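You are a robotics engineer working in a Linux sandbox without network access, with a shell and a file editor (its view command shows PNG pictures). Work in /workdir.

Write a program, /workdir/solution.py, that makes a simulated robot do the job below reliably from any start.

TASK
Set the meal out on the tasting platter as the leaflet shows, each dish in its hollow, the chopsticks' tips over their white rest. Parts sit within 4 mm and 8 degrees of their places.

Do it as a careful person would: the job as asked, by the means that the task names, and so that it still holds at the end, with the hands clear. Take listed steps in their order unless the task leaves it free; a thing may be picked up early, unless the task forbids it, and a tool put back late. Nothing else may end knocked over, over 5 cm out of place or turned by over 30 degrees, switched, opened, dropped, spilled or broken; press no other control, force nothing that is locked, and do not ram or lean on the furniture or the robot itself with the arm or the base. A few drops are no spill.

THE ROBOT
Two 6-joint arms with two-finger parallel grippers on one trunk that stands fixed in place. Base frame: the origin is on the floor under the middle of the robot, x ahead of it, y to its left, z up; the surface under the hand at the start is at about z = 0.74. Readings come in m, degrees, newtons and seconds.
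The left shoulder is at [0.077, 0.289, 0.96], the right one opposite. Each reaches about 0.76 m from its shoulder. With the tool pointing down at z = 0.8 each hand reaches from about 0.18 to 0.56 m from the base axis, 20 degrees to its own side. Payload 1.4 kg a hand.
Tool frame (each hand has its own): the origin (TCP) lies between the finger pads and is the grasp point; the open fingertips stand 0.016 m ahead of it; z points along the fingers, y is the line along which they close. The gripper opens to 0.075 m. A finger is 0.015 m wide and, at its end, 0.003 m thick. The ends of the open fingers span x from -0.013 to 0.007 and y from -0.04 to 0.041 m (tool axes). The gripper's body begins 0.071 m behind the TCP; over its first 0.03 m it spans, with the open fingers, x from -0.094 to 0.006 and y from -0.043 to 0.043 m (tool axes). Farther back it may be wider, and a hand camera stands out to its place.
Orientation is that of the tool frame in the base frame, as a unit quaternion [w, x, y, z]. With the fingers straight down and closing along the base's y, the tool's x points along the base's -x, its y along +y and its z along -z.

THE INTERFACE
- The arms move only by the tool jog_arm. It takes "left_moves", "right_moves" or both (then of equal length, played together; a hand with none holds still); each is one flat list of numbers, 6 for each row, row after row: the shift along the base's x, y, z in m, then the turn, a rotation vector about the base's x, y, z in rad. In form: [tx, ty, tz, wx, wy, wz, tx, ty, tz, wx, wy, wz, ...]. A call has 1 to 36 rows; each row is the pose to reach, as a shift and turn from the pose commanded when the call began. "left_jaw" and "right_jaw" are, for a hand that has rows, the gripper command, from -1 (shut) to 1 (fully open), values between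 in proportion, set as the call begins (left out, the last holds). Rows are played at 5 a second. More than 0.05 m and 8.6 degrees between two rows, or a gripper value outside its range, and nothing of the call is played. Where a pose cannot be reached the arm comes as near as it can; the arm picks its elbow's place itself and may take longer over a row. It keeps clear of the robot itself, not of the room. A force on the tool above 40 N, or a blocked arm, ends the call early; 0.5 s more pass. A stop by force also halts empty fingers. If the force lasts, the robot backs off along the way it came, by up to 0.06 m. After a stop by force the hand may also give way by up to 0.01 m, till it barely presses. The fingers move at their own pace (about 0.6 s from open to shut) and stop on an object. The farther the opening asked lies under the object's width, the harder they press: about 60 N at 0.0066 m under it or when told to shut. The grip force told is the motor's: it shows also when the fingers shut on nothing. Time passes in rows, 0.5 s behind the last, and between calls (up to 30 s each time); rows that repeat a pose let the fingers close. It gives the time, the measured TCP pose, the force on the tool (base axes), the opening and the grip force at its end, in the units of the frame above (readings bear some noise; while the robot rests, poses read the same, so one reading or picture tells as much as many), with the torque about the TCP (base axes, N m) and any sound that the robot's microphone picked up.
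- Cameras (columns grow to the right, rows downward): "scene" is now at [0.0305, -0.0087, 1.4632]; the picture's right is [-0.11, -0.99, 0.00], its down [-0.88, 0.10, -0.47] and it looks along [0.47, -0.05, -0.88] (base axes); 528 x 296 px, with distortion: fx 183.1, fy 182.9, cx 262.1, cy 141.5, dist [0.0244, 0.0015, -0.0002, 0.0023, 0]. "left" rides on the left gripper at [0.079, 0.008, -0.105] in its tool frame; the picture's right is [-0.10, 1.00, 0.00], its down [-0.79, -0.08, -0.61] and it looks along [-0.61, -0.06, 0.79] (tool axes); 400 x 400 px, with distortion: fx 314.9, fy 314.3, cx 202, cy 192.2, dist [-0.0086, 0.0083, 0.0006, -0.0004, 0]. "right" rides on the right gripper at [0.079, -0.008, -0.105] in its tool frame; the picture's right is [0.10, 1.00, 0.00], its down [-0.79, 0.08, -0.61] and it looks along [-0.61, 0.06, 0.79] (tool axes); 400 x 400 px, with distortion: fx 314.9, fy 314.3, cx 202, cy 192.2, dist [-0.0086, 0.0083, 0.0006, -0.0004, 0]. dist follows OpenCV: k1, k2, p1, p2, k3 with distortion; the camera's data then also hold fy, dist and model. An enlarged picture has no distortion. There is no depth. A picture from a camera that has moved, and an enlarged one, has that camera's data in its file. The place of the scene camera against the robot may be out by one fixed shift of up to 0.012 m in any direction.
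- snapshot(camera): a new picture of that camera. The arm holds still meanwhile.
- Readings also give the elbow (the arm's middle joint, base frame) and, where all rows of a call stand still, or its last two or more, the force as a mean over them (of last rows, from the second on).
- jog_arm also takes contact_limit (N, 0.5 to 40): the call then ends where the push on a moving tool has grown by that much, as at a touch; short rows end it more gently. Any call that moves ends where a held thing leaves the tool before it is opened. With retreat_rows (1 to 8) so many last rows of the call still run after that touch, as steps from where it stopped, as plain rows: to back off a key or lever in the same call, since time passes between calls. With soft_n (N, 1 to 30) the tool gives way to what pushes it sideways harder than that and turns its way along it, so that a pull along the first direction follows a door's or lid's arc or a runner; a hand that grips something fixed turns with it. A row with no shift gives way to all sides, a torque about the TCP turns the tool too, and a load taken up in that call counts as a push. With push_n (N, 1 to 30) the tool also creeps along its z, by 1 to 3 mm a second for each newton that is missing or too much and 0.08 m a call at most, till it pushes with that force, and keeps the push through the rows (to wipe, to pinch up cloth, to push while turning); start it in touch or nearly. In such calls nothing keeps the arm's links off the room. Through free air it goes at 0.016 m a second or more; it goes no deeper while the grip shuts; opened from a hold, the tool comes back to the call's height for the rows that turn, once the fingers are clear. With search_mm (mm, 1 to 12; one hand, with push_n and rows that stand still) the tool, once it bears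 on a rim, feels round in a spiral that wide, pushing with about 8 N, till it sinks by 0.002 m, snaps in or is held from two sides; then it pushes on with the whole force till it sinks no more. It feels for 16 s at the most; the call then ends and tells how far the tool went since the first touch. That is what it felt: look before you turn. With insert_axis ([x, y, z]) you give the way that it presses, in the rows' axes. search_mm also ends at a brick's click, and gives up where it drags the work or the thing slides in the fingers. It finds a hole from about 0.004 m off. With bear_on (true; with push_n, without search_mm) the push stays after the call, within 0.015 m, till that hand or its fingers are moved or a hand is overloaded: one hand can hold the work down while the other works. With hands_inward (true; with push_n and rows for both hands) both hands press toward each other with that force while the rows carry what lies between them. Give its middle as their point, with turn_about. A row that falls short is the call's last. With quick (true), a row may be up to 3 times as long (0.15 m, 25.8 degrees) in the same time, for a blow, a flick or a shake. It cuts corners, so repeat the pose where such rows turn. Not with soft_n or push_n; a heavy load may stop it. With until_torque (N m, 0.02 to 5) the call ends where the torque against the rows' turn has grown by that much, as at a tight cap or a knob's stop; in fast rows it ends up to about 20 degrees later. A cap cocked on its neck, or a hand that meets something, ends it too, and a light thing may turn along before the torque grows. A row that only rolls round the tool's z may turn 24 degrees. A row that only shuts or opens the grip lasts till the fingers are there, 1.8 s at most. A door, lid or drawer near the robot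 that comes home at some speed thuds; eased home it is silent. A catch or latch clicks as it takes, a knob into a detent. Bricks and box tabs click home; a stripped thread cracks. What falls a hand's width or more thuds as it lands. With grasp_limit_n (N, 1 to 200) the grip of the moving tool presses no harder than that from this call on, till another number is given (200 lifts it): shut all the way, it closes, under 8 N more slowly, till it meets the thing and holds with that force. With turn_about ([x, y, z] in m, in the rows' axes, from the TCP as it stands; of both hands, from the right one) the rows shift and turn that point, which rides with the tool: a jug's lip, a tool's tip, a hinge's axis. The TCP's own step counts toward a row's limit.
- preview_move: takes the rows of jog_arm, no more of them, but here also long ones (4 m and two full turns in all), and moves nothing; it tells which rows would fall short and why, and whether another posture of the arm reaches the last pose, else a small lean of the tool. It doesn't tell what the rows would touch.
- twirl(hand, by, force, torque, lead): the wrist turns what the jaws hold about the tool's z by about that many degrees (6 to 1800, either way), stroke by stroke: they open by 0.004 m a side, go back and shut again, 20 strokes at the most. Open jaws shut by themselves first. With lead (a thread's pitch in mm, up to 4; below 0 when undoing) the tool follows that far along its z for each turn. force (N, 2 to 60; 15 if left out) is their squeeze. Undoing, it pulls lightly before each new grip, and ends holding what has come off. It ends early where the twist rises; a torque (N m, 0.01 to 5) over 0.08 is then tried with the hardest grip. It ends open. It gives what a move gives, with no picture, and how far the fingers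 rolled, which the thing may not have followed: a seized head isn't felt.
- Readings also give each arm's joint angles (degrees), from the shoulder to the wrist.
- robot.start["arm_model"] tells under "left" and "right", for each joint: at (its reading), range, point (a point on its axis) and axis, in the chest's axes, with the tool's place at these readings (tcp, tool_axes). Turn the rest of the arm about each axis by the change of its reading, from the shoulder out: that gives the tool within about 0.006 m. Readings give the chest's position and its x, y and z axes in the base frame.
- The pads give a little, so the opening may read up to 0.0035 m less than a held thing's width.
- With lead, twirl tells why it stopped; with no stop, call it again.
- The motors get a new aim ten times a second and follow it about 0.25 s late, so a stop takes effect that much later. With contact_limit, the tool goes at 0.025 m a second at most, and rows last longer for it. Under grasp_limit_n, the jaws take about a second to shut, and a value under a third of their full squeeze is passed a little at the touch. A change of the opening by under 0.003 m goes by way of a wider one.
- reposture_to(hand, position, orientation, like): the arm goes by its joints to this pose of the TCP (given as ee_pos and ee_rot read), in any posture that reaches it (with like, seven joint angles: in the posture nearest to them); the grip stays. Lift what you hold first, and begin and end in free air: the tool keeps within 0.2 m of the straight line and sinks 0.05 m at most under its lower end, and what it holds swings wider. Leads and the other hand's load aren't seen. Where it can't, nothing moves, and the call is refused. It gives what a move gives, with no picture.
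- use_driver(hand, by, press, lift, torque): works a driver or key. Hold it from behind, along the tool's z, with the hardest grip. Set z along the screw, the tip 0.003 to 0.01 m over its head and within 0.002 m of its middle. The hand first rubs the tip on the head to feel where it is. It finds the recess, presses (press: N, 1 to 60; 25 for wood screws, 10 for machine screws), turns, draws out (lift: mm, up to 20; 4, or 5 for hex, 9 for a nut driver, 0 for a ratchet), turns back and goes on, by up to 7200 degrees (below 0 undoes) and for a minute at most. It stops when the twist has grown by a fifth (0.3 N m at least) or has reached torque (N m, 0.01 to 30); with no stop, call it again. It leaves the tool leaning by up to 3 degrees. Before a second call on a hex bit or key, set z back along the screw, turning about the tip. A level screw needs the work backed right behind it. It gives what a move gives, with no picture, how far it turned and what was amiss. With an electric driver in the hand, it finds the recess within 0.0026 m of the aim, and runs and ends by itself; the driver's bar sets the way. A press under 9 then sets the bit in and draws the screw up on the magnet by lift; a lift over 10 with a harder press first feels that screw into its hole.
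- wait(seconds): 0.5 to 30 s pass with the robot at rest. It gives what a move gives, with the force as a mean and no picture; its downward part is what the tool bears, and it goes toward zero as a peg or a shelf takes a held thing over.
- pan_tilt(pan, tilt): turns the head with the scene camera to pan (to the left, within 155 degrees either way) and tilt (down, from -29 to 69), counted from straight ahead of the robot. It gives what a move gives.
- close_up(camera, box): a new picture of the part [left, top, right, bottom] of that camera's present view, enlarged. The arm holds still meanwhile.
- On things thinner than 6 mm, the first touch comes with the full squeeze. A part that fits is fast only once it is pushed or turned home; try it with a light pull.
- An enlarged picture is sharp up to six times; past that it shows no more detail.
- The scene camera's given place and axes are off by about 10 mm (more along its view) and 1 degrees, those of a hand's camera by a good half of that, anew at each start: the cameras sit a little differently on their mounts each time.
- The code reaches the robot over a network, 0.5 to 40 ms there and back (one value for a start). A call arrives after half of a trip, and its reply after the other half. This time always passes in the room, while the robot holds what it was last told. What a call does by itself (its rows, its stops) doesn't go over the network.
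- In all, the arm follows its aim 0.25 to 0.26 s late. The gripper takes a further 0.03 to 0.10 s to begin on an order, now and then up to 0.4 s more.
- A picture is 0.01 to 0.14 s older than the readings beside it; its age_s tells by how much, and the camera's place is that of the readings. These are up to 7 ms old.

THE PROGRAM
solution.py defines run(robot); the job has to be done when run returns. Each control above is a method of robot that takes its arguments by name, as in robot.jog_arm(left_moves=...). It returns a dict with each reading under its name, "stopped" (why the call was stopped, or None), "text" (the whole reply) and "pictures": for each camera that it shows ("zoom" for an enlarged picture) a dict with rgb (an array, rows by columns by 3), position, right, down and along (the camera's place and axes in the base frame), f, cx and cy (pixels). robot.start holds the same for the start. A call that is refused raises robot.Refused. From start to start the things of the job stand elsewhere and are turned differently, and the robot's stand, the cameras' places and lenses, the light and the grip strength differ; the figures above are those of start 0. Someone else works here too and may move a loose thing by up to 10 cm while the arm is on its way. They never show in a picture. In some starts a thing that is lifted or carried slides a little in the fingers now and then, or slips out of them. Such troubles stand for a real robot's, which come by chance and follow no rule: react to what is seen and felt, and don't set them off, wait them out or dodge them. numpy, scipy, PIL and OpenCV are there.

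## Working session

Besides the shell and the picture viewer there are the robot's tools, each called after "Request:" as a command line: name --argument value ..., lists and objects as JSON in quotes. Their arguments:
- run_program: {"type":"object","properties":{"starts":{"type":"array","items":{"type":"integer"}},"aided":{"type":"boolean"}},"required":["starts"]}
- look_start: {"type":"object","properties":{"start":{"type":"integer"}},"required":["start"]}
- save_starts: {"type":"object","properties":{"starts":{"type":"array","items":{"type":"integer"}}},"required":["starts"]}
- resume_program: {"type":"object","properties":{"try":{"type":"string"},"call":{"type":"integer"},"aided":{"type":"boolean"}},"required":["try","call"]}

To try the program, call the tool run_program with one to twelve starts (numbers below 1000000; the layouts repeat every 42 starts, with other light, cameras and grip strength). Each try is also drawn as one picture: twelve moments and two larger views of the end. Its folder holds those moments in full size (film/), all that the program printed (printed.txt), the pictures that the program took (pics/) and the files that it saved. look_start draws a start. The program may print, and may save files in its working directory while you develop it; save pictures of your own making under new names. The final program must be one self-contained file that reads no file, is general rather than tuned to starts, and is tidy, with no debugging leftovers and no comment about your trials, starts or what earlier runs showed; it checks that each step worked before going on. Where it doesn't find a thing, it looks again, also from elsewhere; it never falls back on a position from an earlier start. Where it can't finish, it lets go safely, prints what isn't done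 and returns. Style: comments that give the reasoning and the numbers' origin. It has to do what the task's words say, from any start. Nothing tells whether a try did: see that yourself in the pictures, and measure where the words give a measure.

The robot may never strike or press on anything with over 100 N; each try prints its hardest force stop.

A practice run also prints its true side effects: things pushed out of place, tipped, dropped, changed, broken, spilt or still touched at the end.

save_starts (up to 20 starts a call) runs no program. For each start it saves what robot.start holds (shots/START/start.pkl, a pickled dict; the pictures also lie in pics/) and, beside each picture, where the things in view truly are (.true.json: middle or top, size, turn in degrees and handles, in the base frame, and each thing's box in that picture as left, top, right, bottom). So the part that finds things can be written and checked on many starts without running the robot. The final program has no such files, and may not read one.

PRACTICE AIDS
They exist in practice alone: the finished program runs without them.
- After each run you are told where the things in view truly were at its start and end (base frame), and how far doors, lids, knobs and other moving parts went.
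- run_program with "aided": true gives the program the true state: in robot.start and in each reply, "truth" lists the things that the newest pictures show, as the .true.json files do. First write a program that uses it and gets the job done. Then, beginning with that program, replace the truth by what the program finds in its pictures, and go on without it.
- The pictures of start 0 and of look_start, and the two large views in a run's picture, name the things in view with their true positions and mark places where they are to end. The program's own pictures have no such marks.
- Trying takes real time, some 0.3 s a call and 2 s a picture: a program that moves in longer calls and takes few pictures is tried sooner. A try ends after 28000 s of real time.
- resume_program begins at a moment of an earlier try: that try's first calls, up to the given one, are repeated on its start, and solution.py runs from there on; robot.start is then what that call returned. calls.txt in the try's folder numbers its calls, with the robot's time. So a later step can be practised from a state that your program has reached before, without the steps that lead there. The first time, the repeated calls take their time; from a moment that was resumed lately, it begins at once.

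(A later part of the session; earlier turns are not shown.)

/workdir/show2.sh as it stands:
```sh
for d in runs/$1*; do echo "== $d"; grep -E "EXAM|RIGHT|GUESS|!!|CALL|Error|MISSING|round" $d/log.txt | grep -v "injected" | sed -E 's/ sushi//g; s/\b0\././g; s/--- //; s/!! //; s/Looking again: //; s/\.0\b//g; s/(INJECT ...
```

```bash
cd /workdir && sh show2.sh 046
```

```text
== runs/046_start1

76 INJECT lasagne  | 89 survey MISSING lasagne | 89 GUESSED lasagne [3.9 5.9 -18] 74 | 98 EXAM lasagne [32 30.8] 4 .74 [1 .2 -4.3] tilt 71 true 74 | 98 RIGHT 2.69 left [ -40] [-3.1 16.4] left 14 | 147 EXAM lasagne [25 22.6] 2 .95 [.4  2.2] tilt 3 true 0 | 
254 INJECT summer roll  | 277 EXAM summer roll [47.9 -8.9] 4 .97 [-.5 .2 -.2] tilt 5 true 0 | 
318 INJECT nori  | 332 survey MISSING nori | 341 EXAM nori [30.8 47.6] 4 .85 [.9 -.7 -3.5] tilt 1 true 0 | 367 survey MISSING nori | 367 GUESSED nori [.5 -5.8 -7.5] 28 | 376 EXAM nori [46.4 26.4] 4 .93 [-.2 -1.3 -1.8] tilt 27 true 28 | 376 RIGHT 2.89 left [ 10] [ -3.1] left 14 | 411 EXAM nori [28.4 27] 3 .92 [.8 -1.4 -1.6] tilt 3 true 0 | 
456 INJECT cucumber  | 477 EXAM cucumber [24.3 37.6] 3 .91 [.1 -.7 -1] tilt 2 true 0 | 513 EXAM cucumber [58.8 41.1] 4 .91 [1.8 -.1 -2.1] tilt 1 true 0 | 
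580 INJECT sesame  | 603 EXAM sesame [46.1 41.1] 4 .81 [-.1 -1 -1.5] tilt 3 true 0 | 
642 INJECT white rest  | 664 EXAM white rest [44.1 40.9] 4 .83 [-.2 -.8 -3.7] tilt 80 true 90 | 664 RIGHT 6.02 left [ 28] [.2 -35.9] left 16 | 710 EXAM white rest [44.9 49.8] 4 .80 [-.2 -1.3 -1.8] tilt 10 true 0 | 710 RIGHT 3.18 left [ -15] [-.2 -4.6] left 0 | 716 the white rest is not where it was | 736 EXAM white rest [44.9 49.8] 4 .80 [-.3 -1.4 -1.5] tilt 11 true 0 | 736 RIGHT 3.96 left [ -15] [.1 -17.3] left 9 | 772 EXAM white rest [38.7 49.6] 4 .94 [-.4 -1.1 -2.9] tilt 4 true 0 | 
855 The meal is set out. | 

== runs/046_start11

75 INJECT sauce pot  | 99 EXAM sauce pot [33.4 15.5] 4 .84 [.4 -.8 -.9] tilt 75 true 75 | 99 RIGHT 4.61 left [ -40] [ 20] left 15 | 139 EXAM sauce pot [25.5 17.2] 2 .97 [1.2 1 -.2] tilt 5 true 0 | 
181 INJECT lasagne  | 203 EXAM lasagne [41.4 -19.9] 4 .92 [-1.8 2.2 -2.1] tilt 87 true 87 | 203 RIGHT 3.59 right [ 40] [-.3 -21.7] left 25 | 244 EXAM lasagne [29.1 -14.2] 4 .96 [-.2 1.2 .2] tilt 1 true 0 | 
284 INJECT cookie  | 307 EXAM cookie [37.4 -30.3] 4 .94 [.4 2.1 -.3] tilt 1 true 0 | 
346 INJECT summer roll  | 369 EXAM summer roll [38.6 -21.4] 4 .99 [-.3 2 -.3] tilt 10 true 0 | 369 RIGHT 4.94 right [ 10] [ 10] left 10 | 404 EXAM summer roll [28.5 -27.2] 3 1.00 [- 1.7 -.6] tilt 0 true 0 | 453 EXAM summer roll [40.3 -8] 4 .98 [-.6 .5 -] tilt 3 true 0 | 531 EXAM nori [68 41.4] 4 .97 [.9 -1.8 -.5] tilt 2 true 0 | 
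626 INJECT sesame  | 648 EXAM sesame [55.2 50] 4 .85 [1.2 -.6 -1.5] tilt 2 true 0 | 687 EXAM sesame [38.2 40.5] 4 .95 [1.7 .6 -1.6] tilt 88 true 90 | 687 RIGHT 3.69 left [ 44] [ -18.1] left 25 | 725 EXAM sesame [31.4 46.3] 4 .90 [1.6 -.8 -1] tilt 1 true 0 | 
767 INJECT white rest  | 790 EXAM white rest [56.6 27.1] 4 1.00 [-.3 - -1.7] tilt 136 true 138 | 790 RIGHT 7.79 left [ ] [ -21.9] left 114 | 827 EXAM white rest [32 21.1] 4 .86 [1.1 .2 -2.2] tilt 91 true 90 | 827 RIGHT 5.18 right [- -40] [- 34.8] left 16 | 836 the hand does not get over the white rest | 859 EXAM white rest [31.9 21.1] 4 .82 [1.1 .2 -2] tilt 92 true 90 | 859 RIGHT 5.36 right [ -40] [- 35.8] left 16 | 869 the hand does not get over the white rest | 892 EXAM white rest [31.9 20.5] 4 .82 [.9  -1.9] tilt 93 true 90 | 892 RIGHT 5.43 right [ -40] [ 36.5] left 16 | 902 the hand does not get over the white rest | 925 EXAM white rest [31.9 21.1] 4 .82 [1.1 .2 -2] tilt 92 true 90 | 925
1145 Not done: white rest, chopstick, chopstick | CALL 831 right hand out of reach, approached as far as the arm can: row 17 (row 17: the arm would meet the robot's body; short by .01 m and 2 degrees) | CALL 837 right hand out of reach, approached as far as the arm can: row 2 (row 2: the arm can't take that pose from this posture; short by .009 m and 2 degrees) | CALL 838 right hand out of reach, approached as far as the arm can: row 4 (row 4: joint 4 at its end (1 is at the shoulder); short by .009 m and 3 degrees) | CALL 863 right hand out of reach, approached as far as the arm can: row 17 (row 17: the arm would meet the robot's body; short by .012 m and 2 degrees) | CALL 870 right hand ou

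== runs/046_start4

138 INJECT summer roll  | 191 EXAM summer roll [56.7 -55.6] 4 .99 [-.1 1.3 .9] tilt 175 true 180 | 191 the summer roll is out of reach | 211 EXAM summer roll [56.7 -55.6] 4 .98 [.1 1.2 .3] tilt 179 true 180 | 211 the summer roll is out of reach | 231 EXAM summer roll [56.7 -55.6] 4 1.00 [.1 1.7 .2] tilt 172 true 180 | 231 the summer roll is out of reach | 251 EXAM summer roll [56.7 -55.6] 4 1.00 [.1 1.2 ] tilt 178 true 180 | 251 the summer roll is out of reach | 262 survey MISSING summer roll | 262 GUESSED summer roll [-2.9 32.6 ] 180 | 271 EXAM summer roll [56.4 -52.4] 4 .99 [-.1 1.5 -.1] tilt 177 true 180 | 271 the summer roll is out of reach | 282 survey MISSING summer roll | 282 GUESSED 
606 INJECT white rest  | 620 survey white  [-167.8 -332.9 -9] 11 MISSING summer roll | 629 EXAM white rest [24.6 -67.8] 4 .51 [-173.1 -351.3 -17.8] tilt 33 true 11 | 635 the white rest is not where it was | 646 survey MISSING summer roll | 655 EXAM white rest [41.8 -34.7] 4 .97 [.9 .5 -.6] tilt 12 true 11 | 655 RIGHT 2.94 right [ -15] [ -15] left 12 | 686 survey MISSING summer roll | 695 EXAM white rest [35.2 -33.6] 4 .93 [.3 1 ] tilt 1 true 0 | 722 survey MISSING summer roll | 749 survey MISSING summer roll | 776 survey MISSING summer roll | 
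776 Not done: summer roll | 

== runs/046_start8

75 INJECT sauce pot  | 
104 INJECT lasagne  | 117 survey sauce  [5 -.5 -9.5] 48 MISSING lasagne | 117 GUESSED lasagne [4.3 4.8 -13] 108 | 126 EXAM lasagne [37.4 -23.9] 4 .83 [.5 1.9 -.9] tilt 109 true 108 | 126 RIGHT 5.56 right [ -40] [.3 35.7] left 34 | 162 EXAM lasagne [25.5 -21.8] 2 .96 [.9 -.3 .7] tilt 1 true 0 | 207 EXAM sauce pot [54.4 -20.6] 4 .81 [-.3 .2 -1.4] tilt 47 true 48 | 207 RIGHT 11.61 right [ 20] [-20.1 20] left 27 | 218 the fingers did not close on the sauce pot | 239 EXAM sauce pot [54.9 -20.5] 4 .80 [.3 -.2 -1.8] tilt 48 true 49 | 239 RIGHT 15.31 right [ 35] [-21.8 35] left 27 | 251 the fingers did not close on the sauce pot | 262 survey MISSING sauce pot | 262 GUESSED sauce pot [-8 .5 -9.5] 49 
579 INJECT summer roll  | 593 survey summer [6.1 -2.2 -7] 13 MISSING sauce pot | 602 EXAM summer roll [47.3 -44.1] 4 .98 [1.8 1.8 -1.5] tilt 11 true 13 | 602 RIGHT 3.03 right [ 10] [-3.9 .1] left 0 | 630 survey MISSING summer roll sauce pot | 630 GUESSED summer roll [10.7 -3.5 ] 0 | 639 EXAM summer roll [29.6 -43.6] 4 .96 [2.5 1.2 -1.2] tilt 6 true 0 | 666 survey MISSING sauce pot | 692 survey MISSING sauce pot | 719 survey MISSING sauce pot | 746 survey MISSING sauce pot | 756 survey MISSING sauce pot | 761 EXAM cucumber [24.6 40.7] 2 .94 [-2.1 -3.1 -1.7] tilt 2 true 0 | 791 survey MISSING sauce pot | 
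803 INJECT sesame  | 817 survey MISSING sauce pot | 847 survey MISSING sauce pot | 856 EXAM sesame [36.3 37.7] 4 .88 [-1.8 -3 -3.1] tilt 18 true 19 | 856 RIGHT 1.84 left [ 10] [ 6] left 14 | 884 survey MISSING sauce pot | 893 EXAM sesame [32 43.3] 4 .89 [-2 -3.2 -1.8] tilt 2 true 0 | 922 survey MISSING sauce pot | 
933 INJECT white rest  | 947 survey MISSING sauce pot | 956 EXAM white rest [40.2 -38.1] 4 .93 [1.5 2 -1.8] tilt 87 true 90 | 956 RIGHT 4.51 right [ 40] [ -30.6] left 16 | 986 survey MISSING sauce pot | 995 EXAM white rest [28.9 -43.2] 4 .93 [3 1.3 -1.3] tilt 0 true 0 | 1022 survey MISSING sauce pot | 1049 survey MISSING sauce pot | 1056 the hand does not get over the chopstick | 1067 survey MISSING sauce pot | 1092 survey MISSING sauce pot | 1122 survey MISSING sauce pot | 
1122 Not done: sauce pot | 
```

```bash
cd /workdir; ls; wc -l src/*; cat build.py; nproc
```

```text
ba.py
ba2.py
build.py
dbg.py
ed.py
ev_hand.py
ev_pano.py
fake.py
fl.py
kin.py
kin0.py
lib.py
lib0.py
log.txt
mk.py
my
pics
plan_test.py
replay.py
runs
sc.py
shots
show.sh
show2.sh
solution.py
src
src_bak1
src_bak2
src_bak3
src_bak4
src_bak5
st.py
start0
t.py
t10.py
t11.py
t12.py
t13.py
t14.py
t2.py
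t20.py
t21.py
t22.py
t23.py
t3.py
t4.py
t5.py
t6.py
t7.py
t8.py
t9.py
tile.py
tune.py
unused.py
us.py
v1.py
v2.py
v3.py
v4.py
vis0.py
x1.py
x2.py
x3.py
x4.py
x5.py
x6.py
x7.py
x8.py
xcol.py
xinj.py
xinj2.py
xrec.py
   171 src/10_geometry.py
   186 src/20_picture.py
    74 src/30_platter.py
   122 src/40_calibration.py
   151 src/50_arm.py
   192 src/60_eyes.py
    95 src/65_shapes.py
   141 src/70_things.py
   203 src/75_planner.py
   115 src/78_fallen.py
   334 src/80_sight.py
   381 src/90_job.py
  2165 total
import sys,glob
def core(upto='99'): return "".join(open(f).read() for f in sorted(glob.glob('/workdir/src/[0-9]*.py')) if f.split('/')[-1][:2]<=upto)
if __name__=="__main__":
    extra="".join(open(f).read() for f in sys.argv[2:])
    open('/workdir/solution.py','w').write((core(sys.argv[1])+extra).rstrip()+"\n")
2
```

```bash
cd /workdir; cat src/10_geometry.py src/20_picture.py src/30_platter.py
```

```text
from contextlib import suppress
from itertools import cycle, product

import cv2
import numpy as np
from scipy.spatial.transform import Rotation

MM = 1e-3
DEG = np.pi / 180
TABLE = 0.74                              # height of the table top
SIDE = {"left": 1.0, "right": -1.0}


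class Trouble(Exception):
    """A step did not work out; the caller looks again and tries anew."""


# ---------------------------------------------------------------- poses
# A pose is a 4 x 4 matrix. Leading axes of an array hold many poses at once.

def shift(x=0.0, y=0.0, z=0.0):
    x, y, z = np.broadcast_arrays(x, y, z)
    T = np.tile(np.eye(4), x.shape + (1, 1))
    T[..., 0, 3], T[..., 1, 3], T[..., 2, 3] = x, y, z
    return T


def turn(axis, angle):
    i, j = {"x": (1, 2), "y": (2, 0), "z": (0, 1)}[axis]
    T = np.tile(np.eye(4), np.shape(angle) + (1, 1))
    T[..., i, i] = T[..., j, j] = np.cos(angle)
    T[..., j, i] = np.sin(angle)
    T[..., i, j] = -np.sin(angle)
    return T


def twist(v):
    """The pose with the shift v[:3] and the rotation vector v[3:]."""
    v = np.asarray(v, float)
    T = shift(v[..., 0], v[..., 1], v[..., 2])
    T[..., :3, :3] = Rotation.from_rotvec(v[..., 3:]).as_matrix()
    return T


def untwist(T):
    return np.concatenate([T[..., :3, 3], Rotation.from_matrix(T[..., :3, :3]).as_rotvec()], -1)


def inv(T):
    return np.linalg.inv(T)


def apply(T, points):
    return points @ np.swapaxes(T[..., :3, :3], -1, -2) + T[..., None, :3, 3]


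def unit(v):
    return v / (np.linalg.norm(v, axis=-1, keepdims=True) + 1e-12)


def wrap(angle, period=2 * np.pi):
    return (angle + period / 2) % period - period / 2


def yaw_of(T):
    return np.arctan2(T[..., 1, 0], T[..., 0, 0])


def tilt_of(T):
    return np.arccos(np.clip(T[..., 2, 2], -1, 1))


def upright(x, y, z, yaw=0.0):
    return shift(x, y, z) @ turn("z", yaw)


def raised(pose, height):
    return shift(z=height) @ pose


def pointing(yaw, pitch=0.0, lean=0.0):
    """Tool axes: fingers down, camera looking along yaw. Pitch tips the fingers ahead about the
    closing line, lean tips the closing line itself."""
    return turn("z", yaw) @ turn("x", lean) @ turn("y", np.pi - pitch)


def spread(*sigmas):
    return np.diag(np.square(sigmas))


# ---------------------------------------------------------------- the arms' geometry
# Link lengths as robot.start["arm_model"] gives them. The six angles are: swing about the
# vertical, shoulder, elbow, wrist pitch, wrist yaw and roll.

UPPER_ARM, FOREARM, WRIST, HAND, TCP_OFFSET = 0.264, 0.2523, 0.074, 0.1665, 0.044
ELBOW_CRANK = 13.76 * DEG                 # the elbow's reading with the arm straight


def shoulder(side):
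    return np.array([0.06, 0.3 * SIDE[side], 0.96])


def forward(side, q):
    q = np.moveaxis(q, -1, 0)
    return (shift(*shoulder(side)) @ turn("z", q[0]) @ shift(x=0.02)
            @ turn("y", q[1]) @ shift(z=UPPER_ARM)
            @ turn("y", q[2] - ELBOW_CRANK) @ shift(z=FOREARM)
            @ turn("y", q[3] + ELBOW_CRANK) @ shift(z=WRIST)
            @ turn("x", q[4]) @ turn("z", q[5]) @ shift(TCP_OFFSET, 0, HAND))


def inverse(side, T, least_bend=0.0):
    """Joint angles for a tool pose. Out of reach, the arm points that way with the elbow's least bend."""
    w = T[..., :3, 3] - HAND * T[..., :3, 2] - TCP_OFFSET * T[..., :3, 0] - shoulder(side)
    swing = np.arctan2(w[..., 1], w[..., 0])
    M = turn("z", -swing) @ T
    slope = np.arctan2(M[..., 0, 2], M[..., 2, 2]) % (2 * np.pi)
    M = turn("y", -slope) @ M
    wag = np.arctan2(-M[..., 1, 2], M[..., 2, 2])
    roll = yaw_of(turn("x", -wag) @ M)
    out = np.hypot(w[..., 0], w[..., 1]) - 0.02 - WRIST * np.sin(slope)
    up = w[..., 2] - WRIST * np.cos(slope)
    bend = np.arccos(np.clip((out ** 2 + up ** 2 - UPPER_ARM ** 2 - FOREARM ** 2)
                             / (2 * UPPER_ARM * FOREARM), -1, np.cos(least_bend)))
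    lift = np.arctan2(out, up) - np.arctan2(FOREARM * np.sin(bend), UPPER_ARM + FOREARM * np.cos(bend))
    elbow = bend + ELBOW_CRANK
    return np.stack([swing, lift, elbow, slope - lift - elbow, wag, roll], -1)


# The joints' ranges, less about a degree and a half for the command's lead. The elbow keeps 21
# degrees from straight: that costs 9 mm of reach, and from about 18 the readings show 40 N on the tool.
JOINT_LOW = np.array([-120, -60, 35, -86, -86, -116]) * DEG
JOINT_HIGH = np.array([120, 116, 165, 86, 86, 116]) * DEG


def joint_margin(q):
    return np.minimum(q - JOINT_LOW, JOINT_HIGH - q).min(-1)


def camera_mount(side):
    """The hand camera's axes (right, down, along) and place in the tool frame, as the task says."""
    s = SIDE[side]
    T = shift(0.079, 0.008 * s, -0.105)
    axes = [[-0.0975 * s, 0.9952, 0.0], [-0.7877, -0.0766 * s, -0.6113], [-0.6083, -0.0602 * s, 0.7914]]
    T[:3, :3] = Rotation.from_matrix(np.transpose(axes)).as_matrix()
    return T


def arc(side, start, end, inward=0.0, n=30):
    """Tool poses on a way round the shoulder. Distance, bearing, height, yaw, lean and pitch all
    change evenly, so the way stays in reach and what the hand holds stays level."""
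    ends = []
    for T in (start, end):
        x, y, z = T[:3, 3] - shoulder(side)
        bearing = np.arctan2(y, x)
        yaw, lean, pitch = Rotation.from_matrix((T @ turn("y", np.pi))[:3, :3]).as_euler("ZXY")
        ends.append((bearing, np.hypot(x, y), z, wrap(yaw - bearing), -pitch, lean))
    bearing, distance, z, yaw, pitch, lean = np.linspace(*ends, n).T
    distance -= inward * np.sin(np.linspace(0, np.pi, n))
    return shift(*shoulder(side)) @ turn("z", bearing) @ shift(distance, 0, z) @ pointing(yaw, pitch, lean)


def bearing_of(side, point):
    return np.arctan2(*(point[..., :2] - shoulder(side)[:2]).T[::-1])


def viewing(side, point, distance, axes):
    """The tool pose with these axes from which the hand camera looks at a point."""
    return shift(*point) @ axes @ shift(*-(camera_mount(side) @ (0, 0, distance, 1))[:3])


# ---------------------------------------------------------------- pictures

class Picture:
    """A picture with the true pose of its camera (as far as known) and with its colour cast removed."""

    def __init__(self, data, pose, gains):
        self.pose = pose
        self.focal = np.array([data["f"], data.get("fy", data["f"])])
        self.centre = np.array([data["cx"], data["cy"]])
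        self.distortion = np.array(data.get("dist", np.zeros(5)), float)
        self.raw = data["rgb"].astype(np.float32)
        self.size = np.array(self.raw.shape[1::-1])
        self.hidden = np.zeros(self.raw.shape[:2], np.uint8)
        self.balance(gains)

    def balance(self, gains):
        """Channels: log brightness, warmth (red over blue) and greenness. The last two are the
        same in light and shade; the 20 added to the sum keeps them calm in the dark."""
        r, g, b = np.moveaxis(cv2.GaussianBlur(np.float32(self.raw * gains), (0, 0), 0.8), -1, 0)
        total = r + g + b + 20
        self.colour = np.dstack([np.log(total), (r - b) / total, (2 * g - r - b) / total])

    @property
    def eye(self):
        return self.pose[:3, 3]

    def depth(self, points):
        return (points - self.eye) @ self.pose[:3, 2]

    def project(self, points):
        d = (points - self.eye) @ self.pose[:3, :3]
        x, y = np.moveaxis(d[..., :2] / np.maximum(d[..., 2:], 0.005), -1, 0)
        k1, k2, p1, p2, k3 = self.distortion
        r = np.minimum(x * x + y * y, 3.0)
        radial = 1 + r * (k1 + r * (k2 + r * k3))
        bent = np.stack([x * radial + 2 * p1 * x * y + p2 * (r + 2 * x * x),
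                         y * radial + p1 * (r + 2 * y * y) + 2 * p2 * x * y], -1)
        return bent * self.focal + self.centre

    def on_plane(self, pixels, z):
        """Where the rays through these pixels meet the level plane at height z."""
        xy = ((np.asarray(pixels, float) - self.centre) / self.focal).reshape(-1, 1, 2)
        xy = cv2.undistortPoints(xy, np.eye(3), self.distortion)[:, 0]
        rays = np.c_[xy, np.ones(len(xy))] @ self.pose[:3, :3].T
        return self.eye + rays * ((z - self.eye[2]) / np.minimum(rays[:, 2:], -1e-3))

    def inside(self, pixels, border=0):
        return ((pixels >= border) & (pixels <= self.size - 1 - border)).all(-1)

    def outline(self, points):
        """Mask of the convex body with these corners."""
        mask = np.zeros_like(self.hidden)
        points = points[self.depth(points) > 0.01]
        if len(points) > 2:
            corners = np.clip(self.project(points), -4000, 4000)
            cv2.fillConvexPoly(mask, cv2.convexHull(np.round(corners).astype(np.int32)), 1)
        return mask

    def hide(self, points, border=3):
        """Mark what lies behind a convex body as not to be measured."""
        self.hidden |= cv2.dilate(self.outline(points), np.ones((2 * border + 1,) * 2, np.uint8))


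def sample(image, pixels, mode=cv2.INTER_LINEAR):
    pixels = pixels.astype(np.float32)
    return cv2.remap(image, pixels[..., 0], pixels[..., 1], mode, borderMode=cv2.BORDER_REPLICATE)


# ---------------------------------------------------------------- fitting a shape's edges
# A shape tells, for a given eye, points on its visible edges, each with the edge's direction, the
# way out of the shape and a kind. It also scores colour profiles that cross those edges.

STEP = 0.5                                # pixels between the samples of a profile
FLANK = 6                                 # samples that a score needs on each side


class Edges:
    """The edges of a shape at a pose as one picture shows them, and their scores across."""

    def __init__(self, shape, pose, picture, reach):
        self.picture = picture
        local, along, outward, kind = shape.edges(apply(inv(pose), picture.eye[None])[0])
        points = apply(pose, local)
        pixels = picture.project(points)
        keep = picture.inside(pixels, 3) & (picture.depth(points) > 0.03)
        keep[keep] = picture.hidden[tuple(np.round(pixels[keep, ::-1]).astype(int).T)] == 0
        self.local, self.pixels, self.kind = local[keep], pixels[keep], kind[keep]
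        along = picture.project(apply(pose, self.local + MM * along[keep])) - self.pixels
        outward = picture.project(apply(pose, self.local + MM * outward[keep])) - self.pixels
        normals = unit(along[:, ::-1] * [1, -1])
        self.normals = normals * np.where((normals * outward).sum(1) < 0, -1, 1)[:, None]
        n = int(np.ceil(reach / STEP))
        self.offsets = np.arange(-n, n + 1) * STEP
        self.scores = np.zeros((len(self.local), 2 * n + 1))
        if keep.any():
            across = np.arange(-n - FLANK, n + FLANK + 1) * STEP
            line = self.pixels[:, None] + self.normals[:, None] * across[:, None]
            # Averaging along the edge calms grain and speckles.
            aside = self.normals[:, None, ::-1] * [1, -1]
            profiles = np.mean([sample(picture.colour, line + k * aside) for k in (-1.2, 0, 1.2)], 0)
            blocked = (sample(picture.hidden, line, cv2.INTER_NEAREST) > 0) | ~picture.inside(line)
            self.scores = shape.score(profiles, self.kind) * ~blocked[:, FLANK:-FLANK]
        self.jacobian = np.stack(
            [((picture.project(apply(pose @ twist(1e-5 * e), self.local)) - self.pixels) * self.normals).sum(1)
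             for e in np.eye(6)], 1) / 1e-5

    def peaks(self, expected, width):
        """For each point the offset of the best edge near the expected one, and its score."""
        near = np.exp(-0.5 * ((self.offsets - expected[:, None]) / width) ** 2)
        s = self.scores
        is_peak = np.zeros(s.shape, bool)
        is_peak[:, 1:-1] = (s[:, 1:-1] >= s[:, :-2]) & (s[:, 1:-1] > s[:, 2:])
        rated = np.where(is_peak, np.sqrt(np.clip(s, 0, 9)) * near, 0)
        rows = np.arange(len(s))
        j = np.clip(rated.argmax(1), 1, s.shape[1] - 2)
        a, b, c = s[rows, j - 1], s[rows, j], s[rows, j + 1]
        fine = np.clip(0.5 * (a - c) / np.minimum(a - 2 * b + c, -1e-9), -0.5, 0.5)
        return self.offsets[j] + fine * STEP, np.where(is_peak[rows, j], b, 0)


def beside(profiles, k):
    """The profiles' values k samples outward of each place that is scored."""
    return profiles[:, FLANK + k:profiles.shape[1] - FLANK + k]


def rise(profiles, channel):
    """The step outward in warmth or greenness. Weighted by brightness, the step's blur is centred on
    the edge whatever the background is."""
    light = np.exp(profiles[..., 0])
    weighted = profiles[..., channel] * light
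    return (beside(weighted, 2) - beside(weighted, -2)) / beside(light, -4)


class Fit:
    """A shape's pose from the pictures' edges and a prior. The covariances are those of a twist in
    the shape's own frame."""

    PIXEL_NOISE = 1.2                     # well over the scatter, since neighbours err together

    def __init__(self, shape, pictures, pose, covariance, start=None, reaches=(6, 4, 3, 3)):
        prior, self.pose = np.linalg.inv(covariance), pose if start is None else start
        for reach in reaches:
            self.edges = [Edges(shape, self.pose, picture, reach) for picture in pictures]
            J = np.concatenate([e.jacobian for e in self.edges])
            drift = untwist(inv(pose) @ self.pose)
            step = np.zeros(6)
            for width in (reach, reach / 2, reach / 3):
                found, score = np.concatenate([e.peaks(e.jacobian @ step, width) for e in self.edges], 1)
                for _ in range(3):
                    miss = found - J @ step
                    weight = np.clip(score - 0.5, 0, 1) / (1 + (1.5 * miss / width) ** 2) ** 2
                    self.information = (J.T * weight) @ J / self.PIXEL_NOISE ** 2
                    pull = (J.T * weight) @ found / self.PIXEL_NOISE ** 2
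                    step = np.linalg.solve(self.information + prior, pull - prior @ drift)
            self.pose = self.pose @ twist(step)
        self.covariance = np.linalg.inv(self.information + prior)
        self.kind = np.concatenate([e.kind for e in self.edges])
        self.hits = (np.abs(found - J @ step) < 1.2) & (score > 1)
        self.share = self.hits.mean() if len(self.hits) else 0.0


def search(shape, picture, pose, covariance, tries=1500):
    """The pose within the prior's spread whose edges collect the highest score: random
    poses, drawn ever closer round the best ones while the scores are blurred less and less."""
    rng = np.random.default_rng(0)
    root = np.linalg.cholesky(covariance)
    edges = Edges(shape, pose, picture, 1)
    if len(edges.local) < 8:
        return pose
    sway = np.percentile(np.linalg.norm(edges.jacobian @ root, axis=1), 80)
    edges = Edges(shape, pose, picture, float(np.clip(3.5 * sway, 4, 60)))
    J, rows = edges.jacobian @ root, np.arange(len(edges.local))
    best, scale = np.zeros((1, 6)), 1.3
    while True:
        blur = max(0.2 * sway * scale, 1.0)
        evidence = cv2.dilate(np.float32(np.clip(edges.scores, 0, 2)), np.ones((1, 2 * int(blur) + 1)))
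        evidence = cv2.GaussianBlur(evidence, (2 * int(3 * blur / STEP) + 1, 1), blur / STEP)
        guesses = np.r_[best, best[rng.integers(len(best), size=tries)] + scale * rng.normal(size=(tries, 6))]
        columns = np.clip(np.round((guesses @ J.T - edges.offsets[0]) / STEP), 0, evidence.shape[1] - 1)
        merit = evidence[rows, columns.astype(int)].mean(1) - 0.006 * (guesses ** 2).sum(1)
        best = guesses[np.argsort(-merit)[:30]]
        if sway * scale < 1.5:
            return pose @ twist(root @ best[0])
        scale *= 0.5


# ---------------------------------------------------------------- the platter
# Its frame lies on the table under its middle, x to the right and y to the back as the leaflet's
# view from above has it. The measures were taken from close-ups.

PLATTER_HALF = np.array([0.1843, 0.1245])
PLATTER_TOP, HOLLOW_FLOOR = 0.022, 0.019
BACK_ROW, SUSHI_ROW, REST_ROW = 0.066, -0.0217, -0.0855
SUSHI_X = (np.arange(6) - 2.5) * 0.0538
# Hollows: middle, then the radius or the half sides.
HOLLOWS = {"lasagne": (-0.1244, BACK_ROW, 0.029, 0.029), "pot": (-0.0477, BACK_ROW, 0.0222),
           "roll": (0.0361, BACK_ROW, 0.0455, 0.0207), "cookie": (0.1327, BACK_ROW, 0.030),
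           "rest": (-0.0398, REST_ROW, 0.0089, 0.0267),
           **{f"sushi{i}": (x, SUSHI_ROW, 0.0202) for i, x in enumerate(SUSHI_X)}}
WOODEN_REST_X, WOODEN_REST_TOP = 0.070, 0.041
WOOD = np.array([1.293, 1.046, 0.663])    # its colour where the table is plain grey: warmth 0.2


def box_corners(half_x, half_y, low, high):
    return np.array([(x, y, z) for x in (-half_x, half_x) for y in (-half_y, half_y) for z in (low, high)])


def ring(n):
    a = np.arange(n) * 2 * np.pi / n
    return np.c_[np.cos(a), np.sin(a), np.zeros(n)]


def contour(halves, spacing):
    """Points round a circle (one measure) or a rectangle (two), with their outward normals."""
    if len(halves) == 1:
        normals = ring(int(2 * np.pi * halves[0] / spacing))
        return halves[0] * normals, normals
    points, normals = [], []
    for axis in (0, 1):
        n = max(int(2 * halves[1 - axis] / spacing), 3)
        run = np.outer(np.linspace(-1, 1, n) * (halves[1 - axis] - 2 * MM), np.eye(3)[1 - axis])
        for normal in (np.eye(3)[axis], -np.eye(3)[axis]):
            points.append(run + halves[axis] * normal)
            normals.append(np.tile(normal, (n, 1)))
    return np.concatenate(points), np.concatenate(normals)


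class Platter:
    """Its outline, where wood ends, and the dark line round each hollow."""

    OUTLINE, HOLLOW = 0, 1

    def __init__(self, hollows):
        parts = [contour(PLATTER_HALF, 6 * MM)] + [contour(h[2:], 4 * MM) for h in hollows]
        middles = [(0, 0, 0)] + [(*h[:2], 0) for h in hollows]
        self.points = np.concatenate([p + middle for (p, _), middle in zip(parts, middles)])
        self.normals = np.concatenate([n for _, n in parts])
        self.kind = (np.arange(len(self.points)) >= len(parts[0][0])).astype(int)

    def edges(self, eye):
        # Where the eye sees a wall, the line is at the wall's foot; else it is at the rim.
        toward = ((eye - self.points) * self.normals).sum(1) > 0
        hollow = self.kind == self.HOLLOW
        points = self.points + self.normals * (0.3 * MM * (hollow & toward))[:, None]
        foot = np.where(hollow, HOLLOW_FLOOR + 0.5 * MM, 1.5 * MM)
        points[:, 2] = np.where(toward == hollow, PLATTER_TOP - 0.5 * MM, foot)
        return points, np.cross([0, 0, 1], self.normals), self.normals, self.kind

    def score(self, profiles, kind):
        light, warmth = profiles[..., 0], profiles[..., 1]
        wood_within, wood_beyond = beside(warmth, -5) > 0.11, beside(warmth, 5) > 0.11
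        valley = (beside(light, -3) + beside(light, 3) - 2 * beside(light, 0)) / 0.03
        ending = -rise(profiles, 1) / 0.04
        return wood_within * np.where(kind[:, None] == self.HOLLOW, valley * wood_beyond, ending)


PLATTER, PLATTER_OUTLINE = Platter(HOLLOWS.values()), Platter([])
WOODEN_REST = box_corners(0.008, 0.026, PLATTER_TOP, WOODEN_REST_TOP) + (WOODEN_REST_X, REST_ROW, 0)
```

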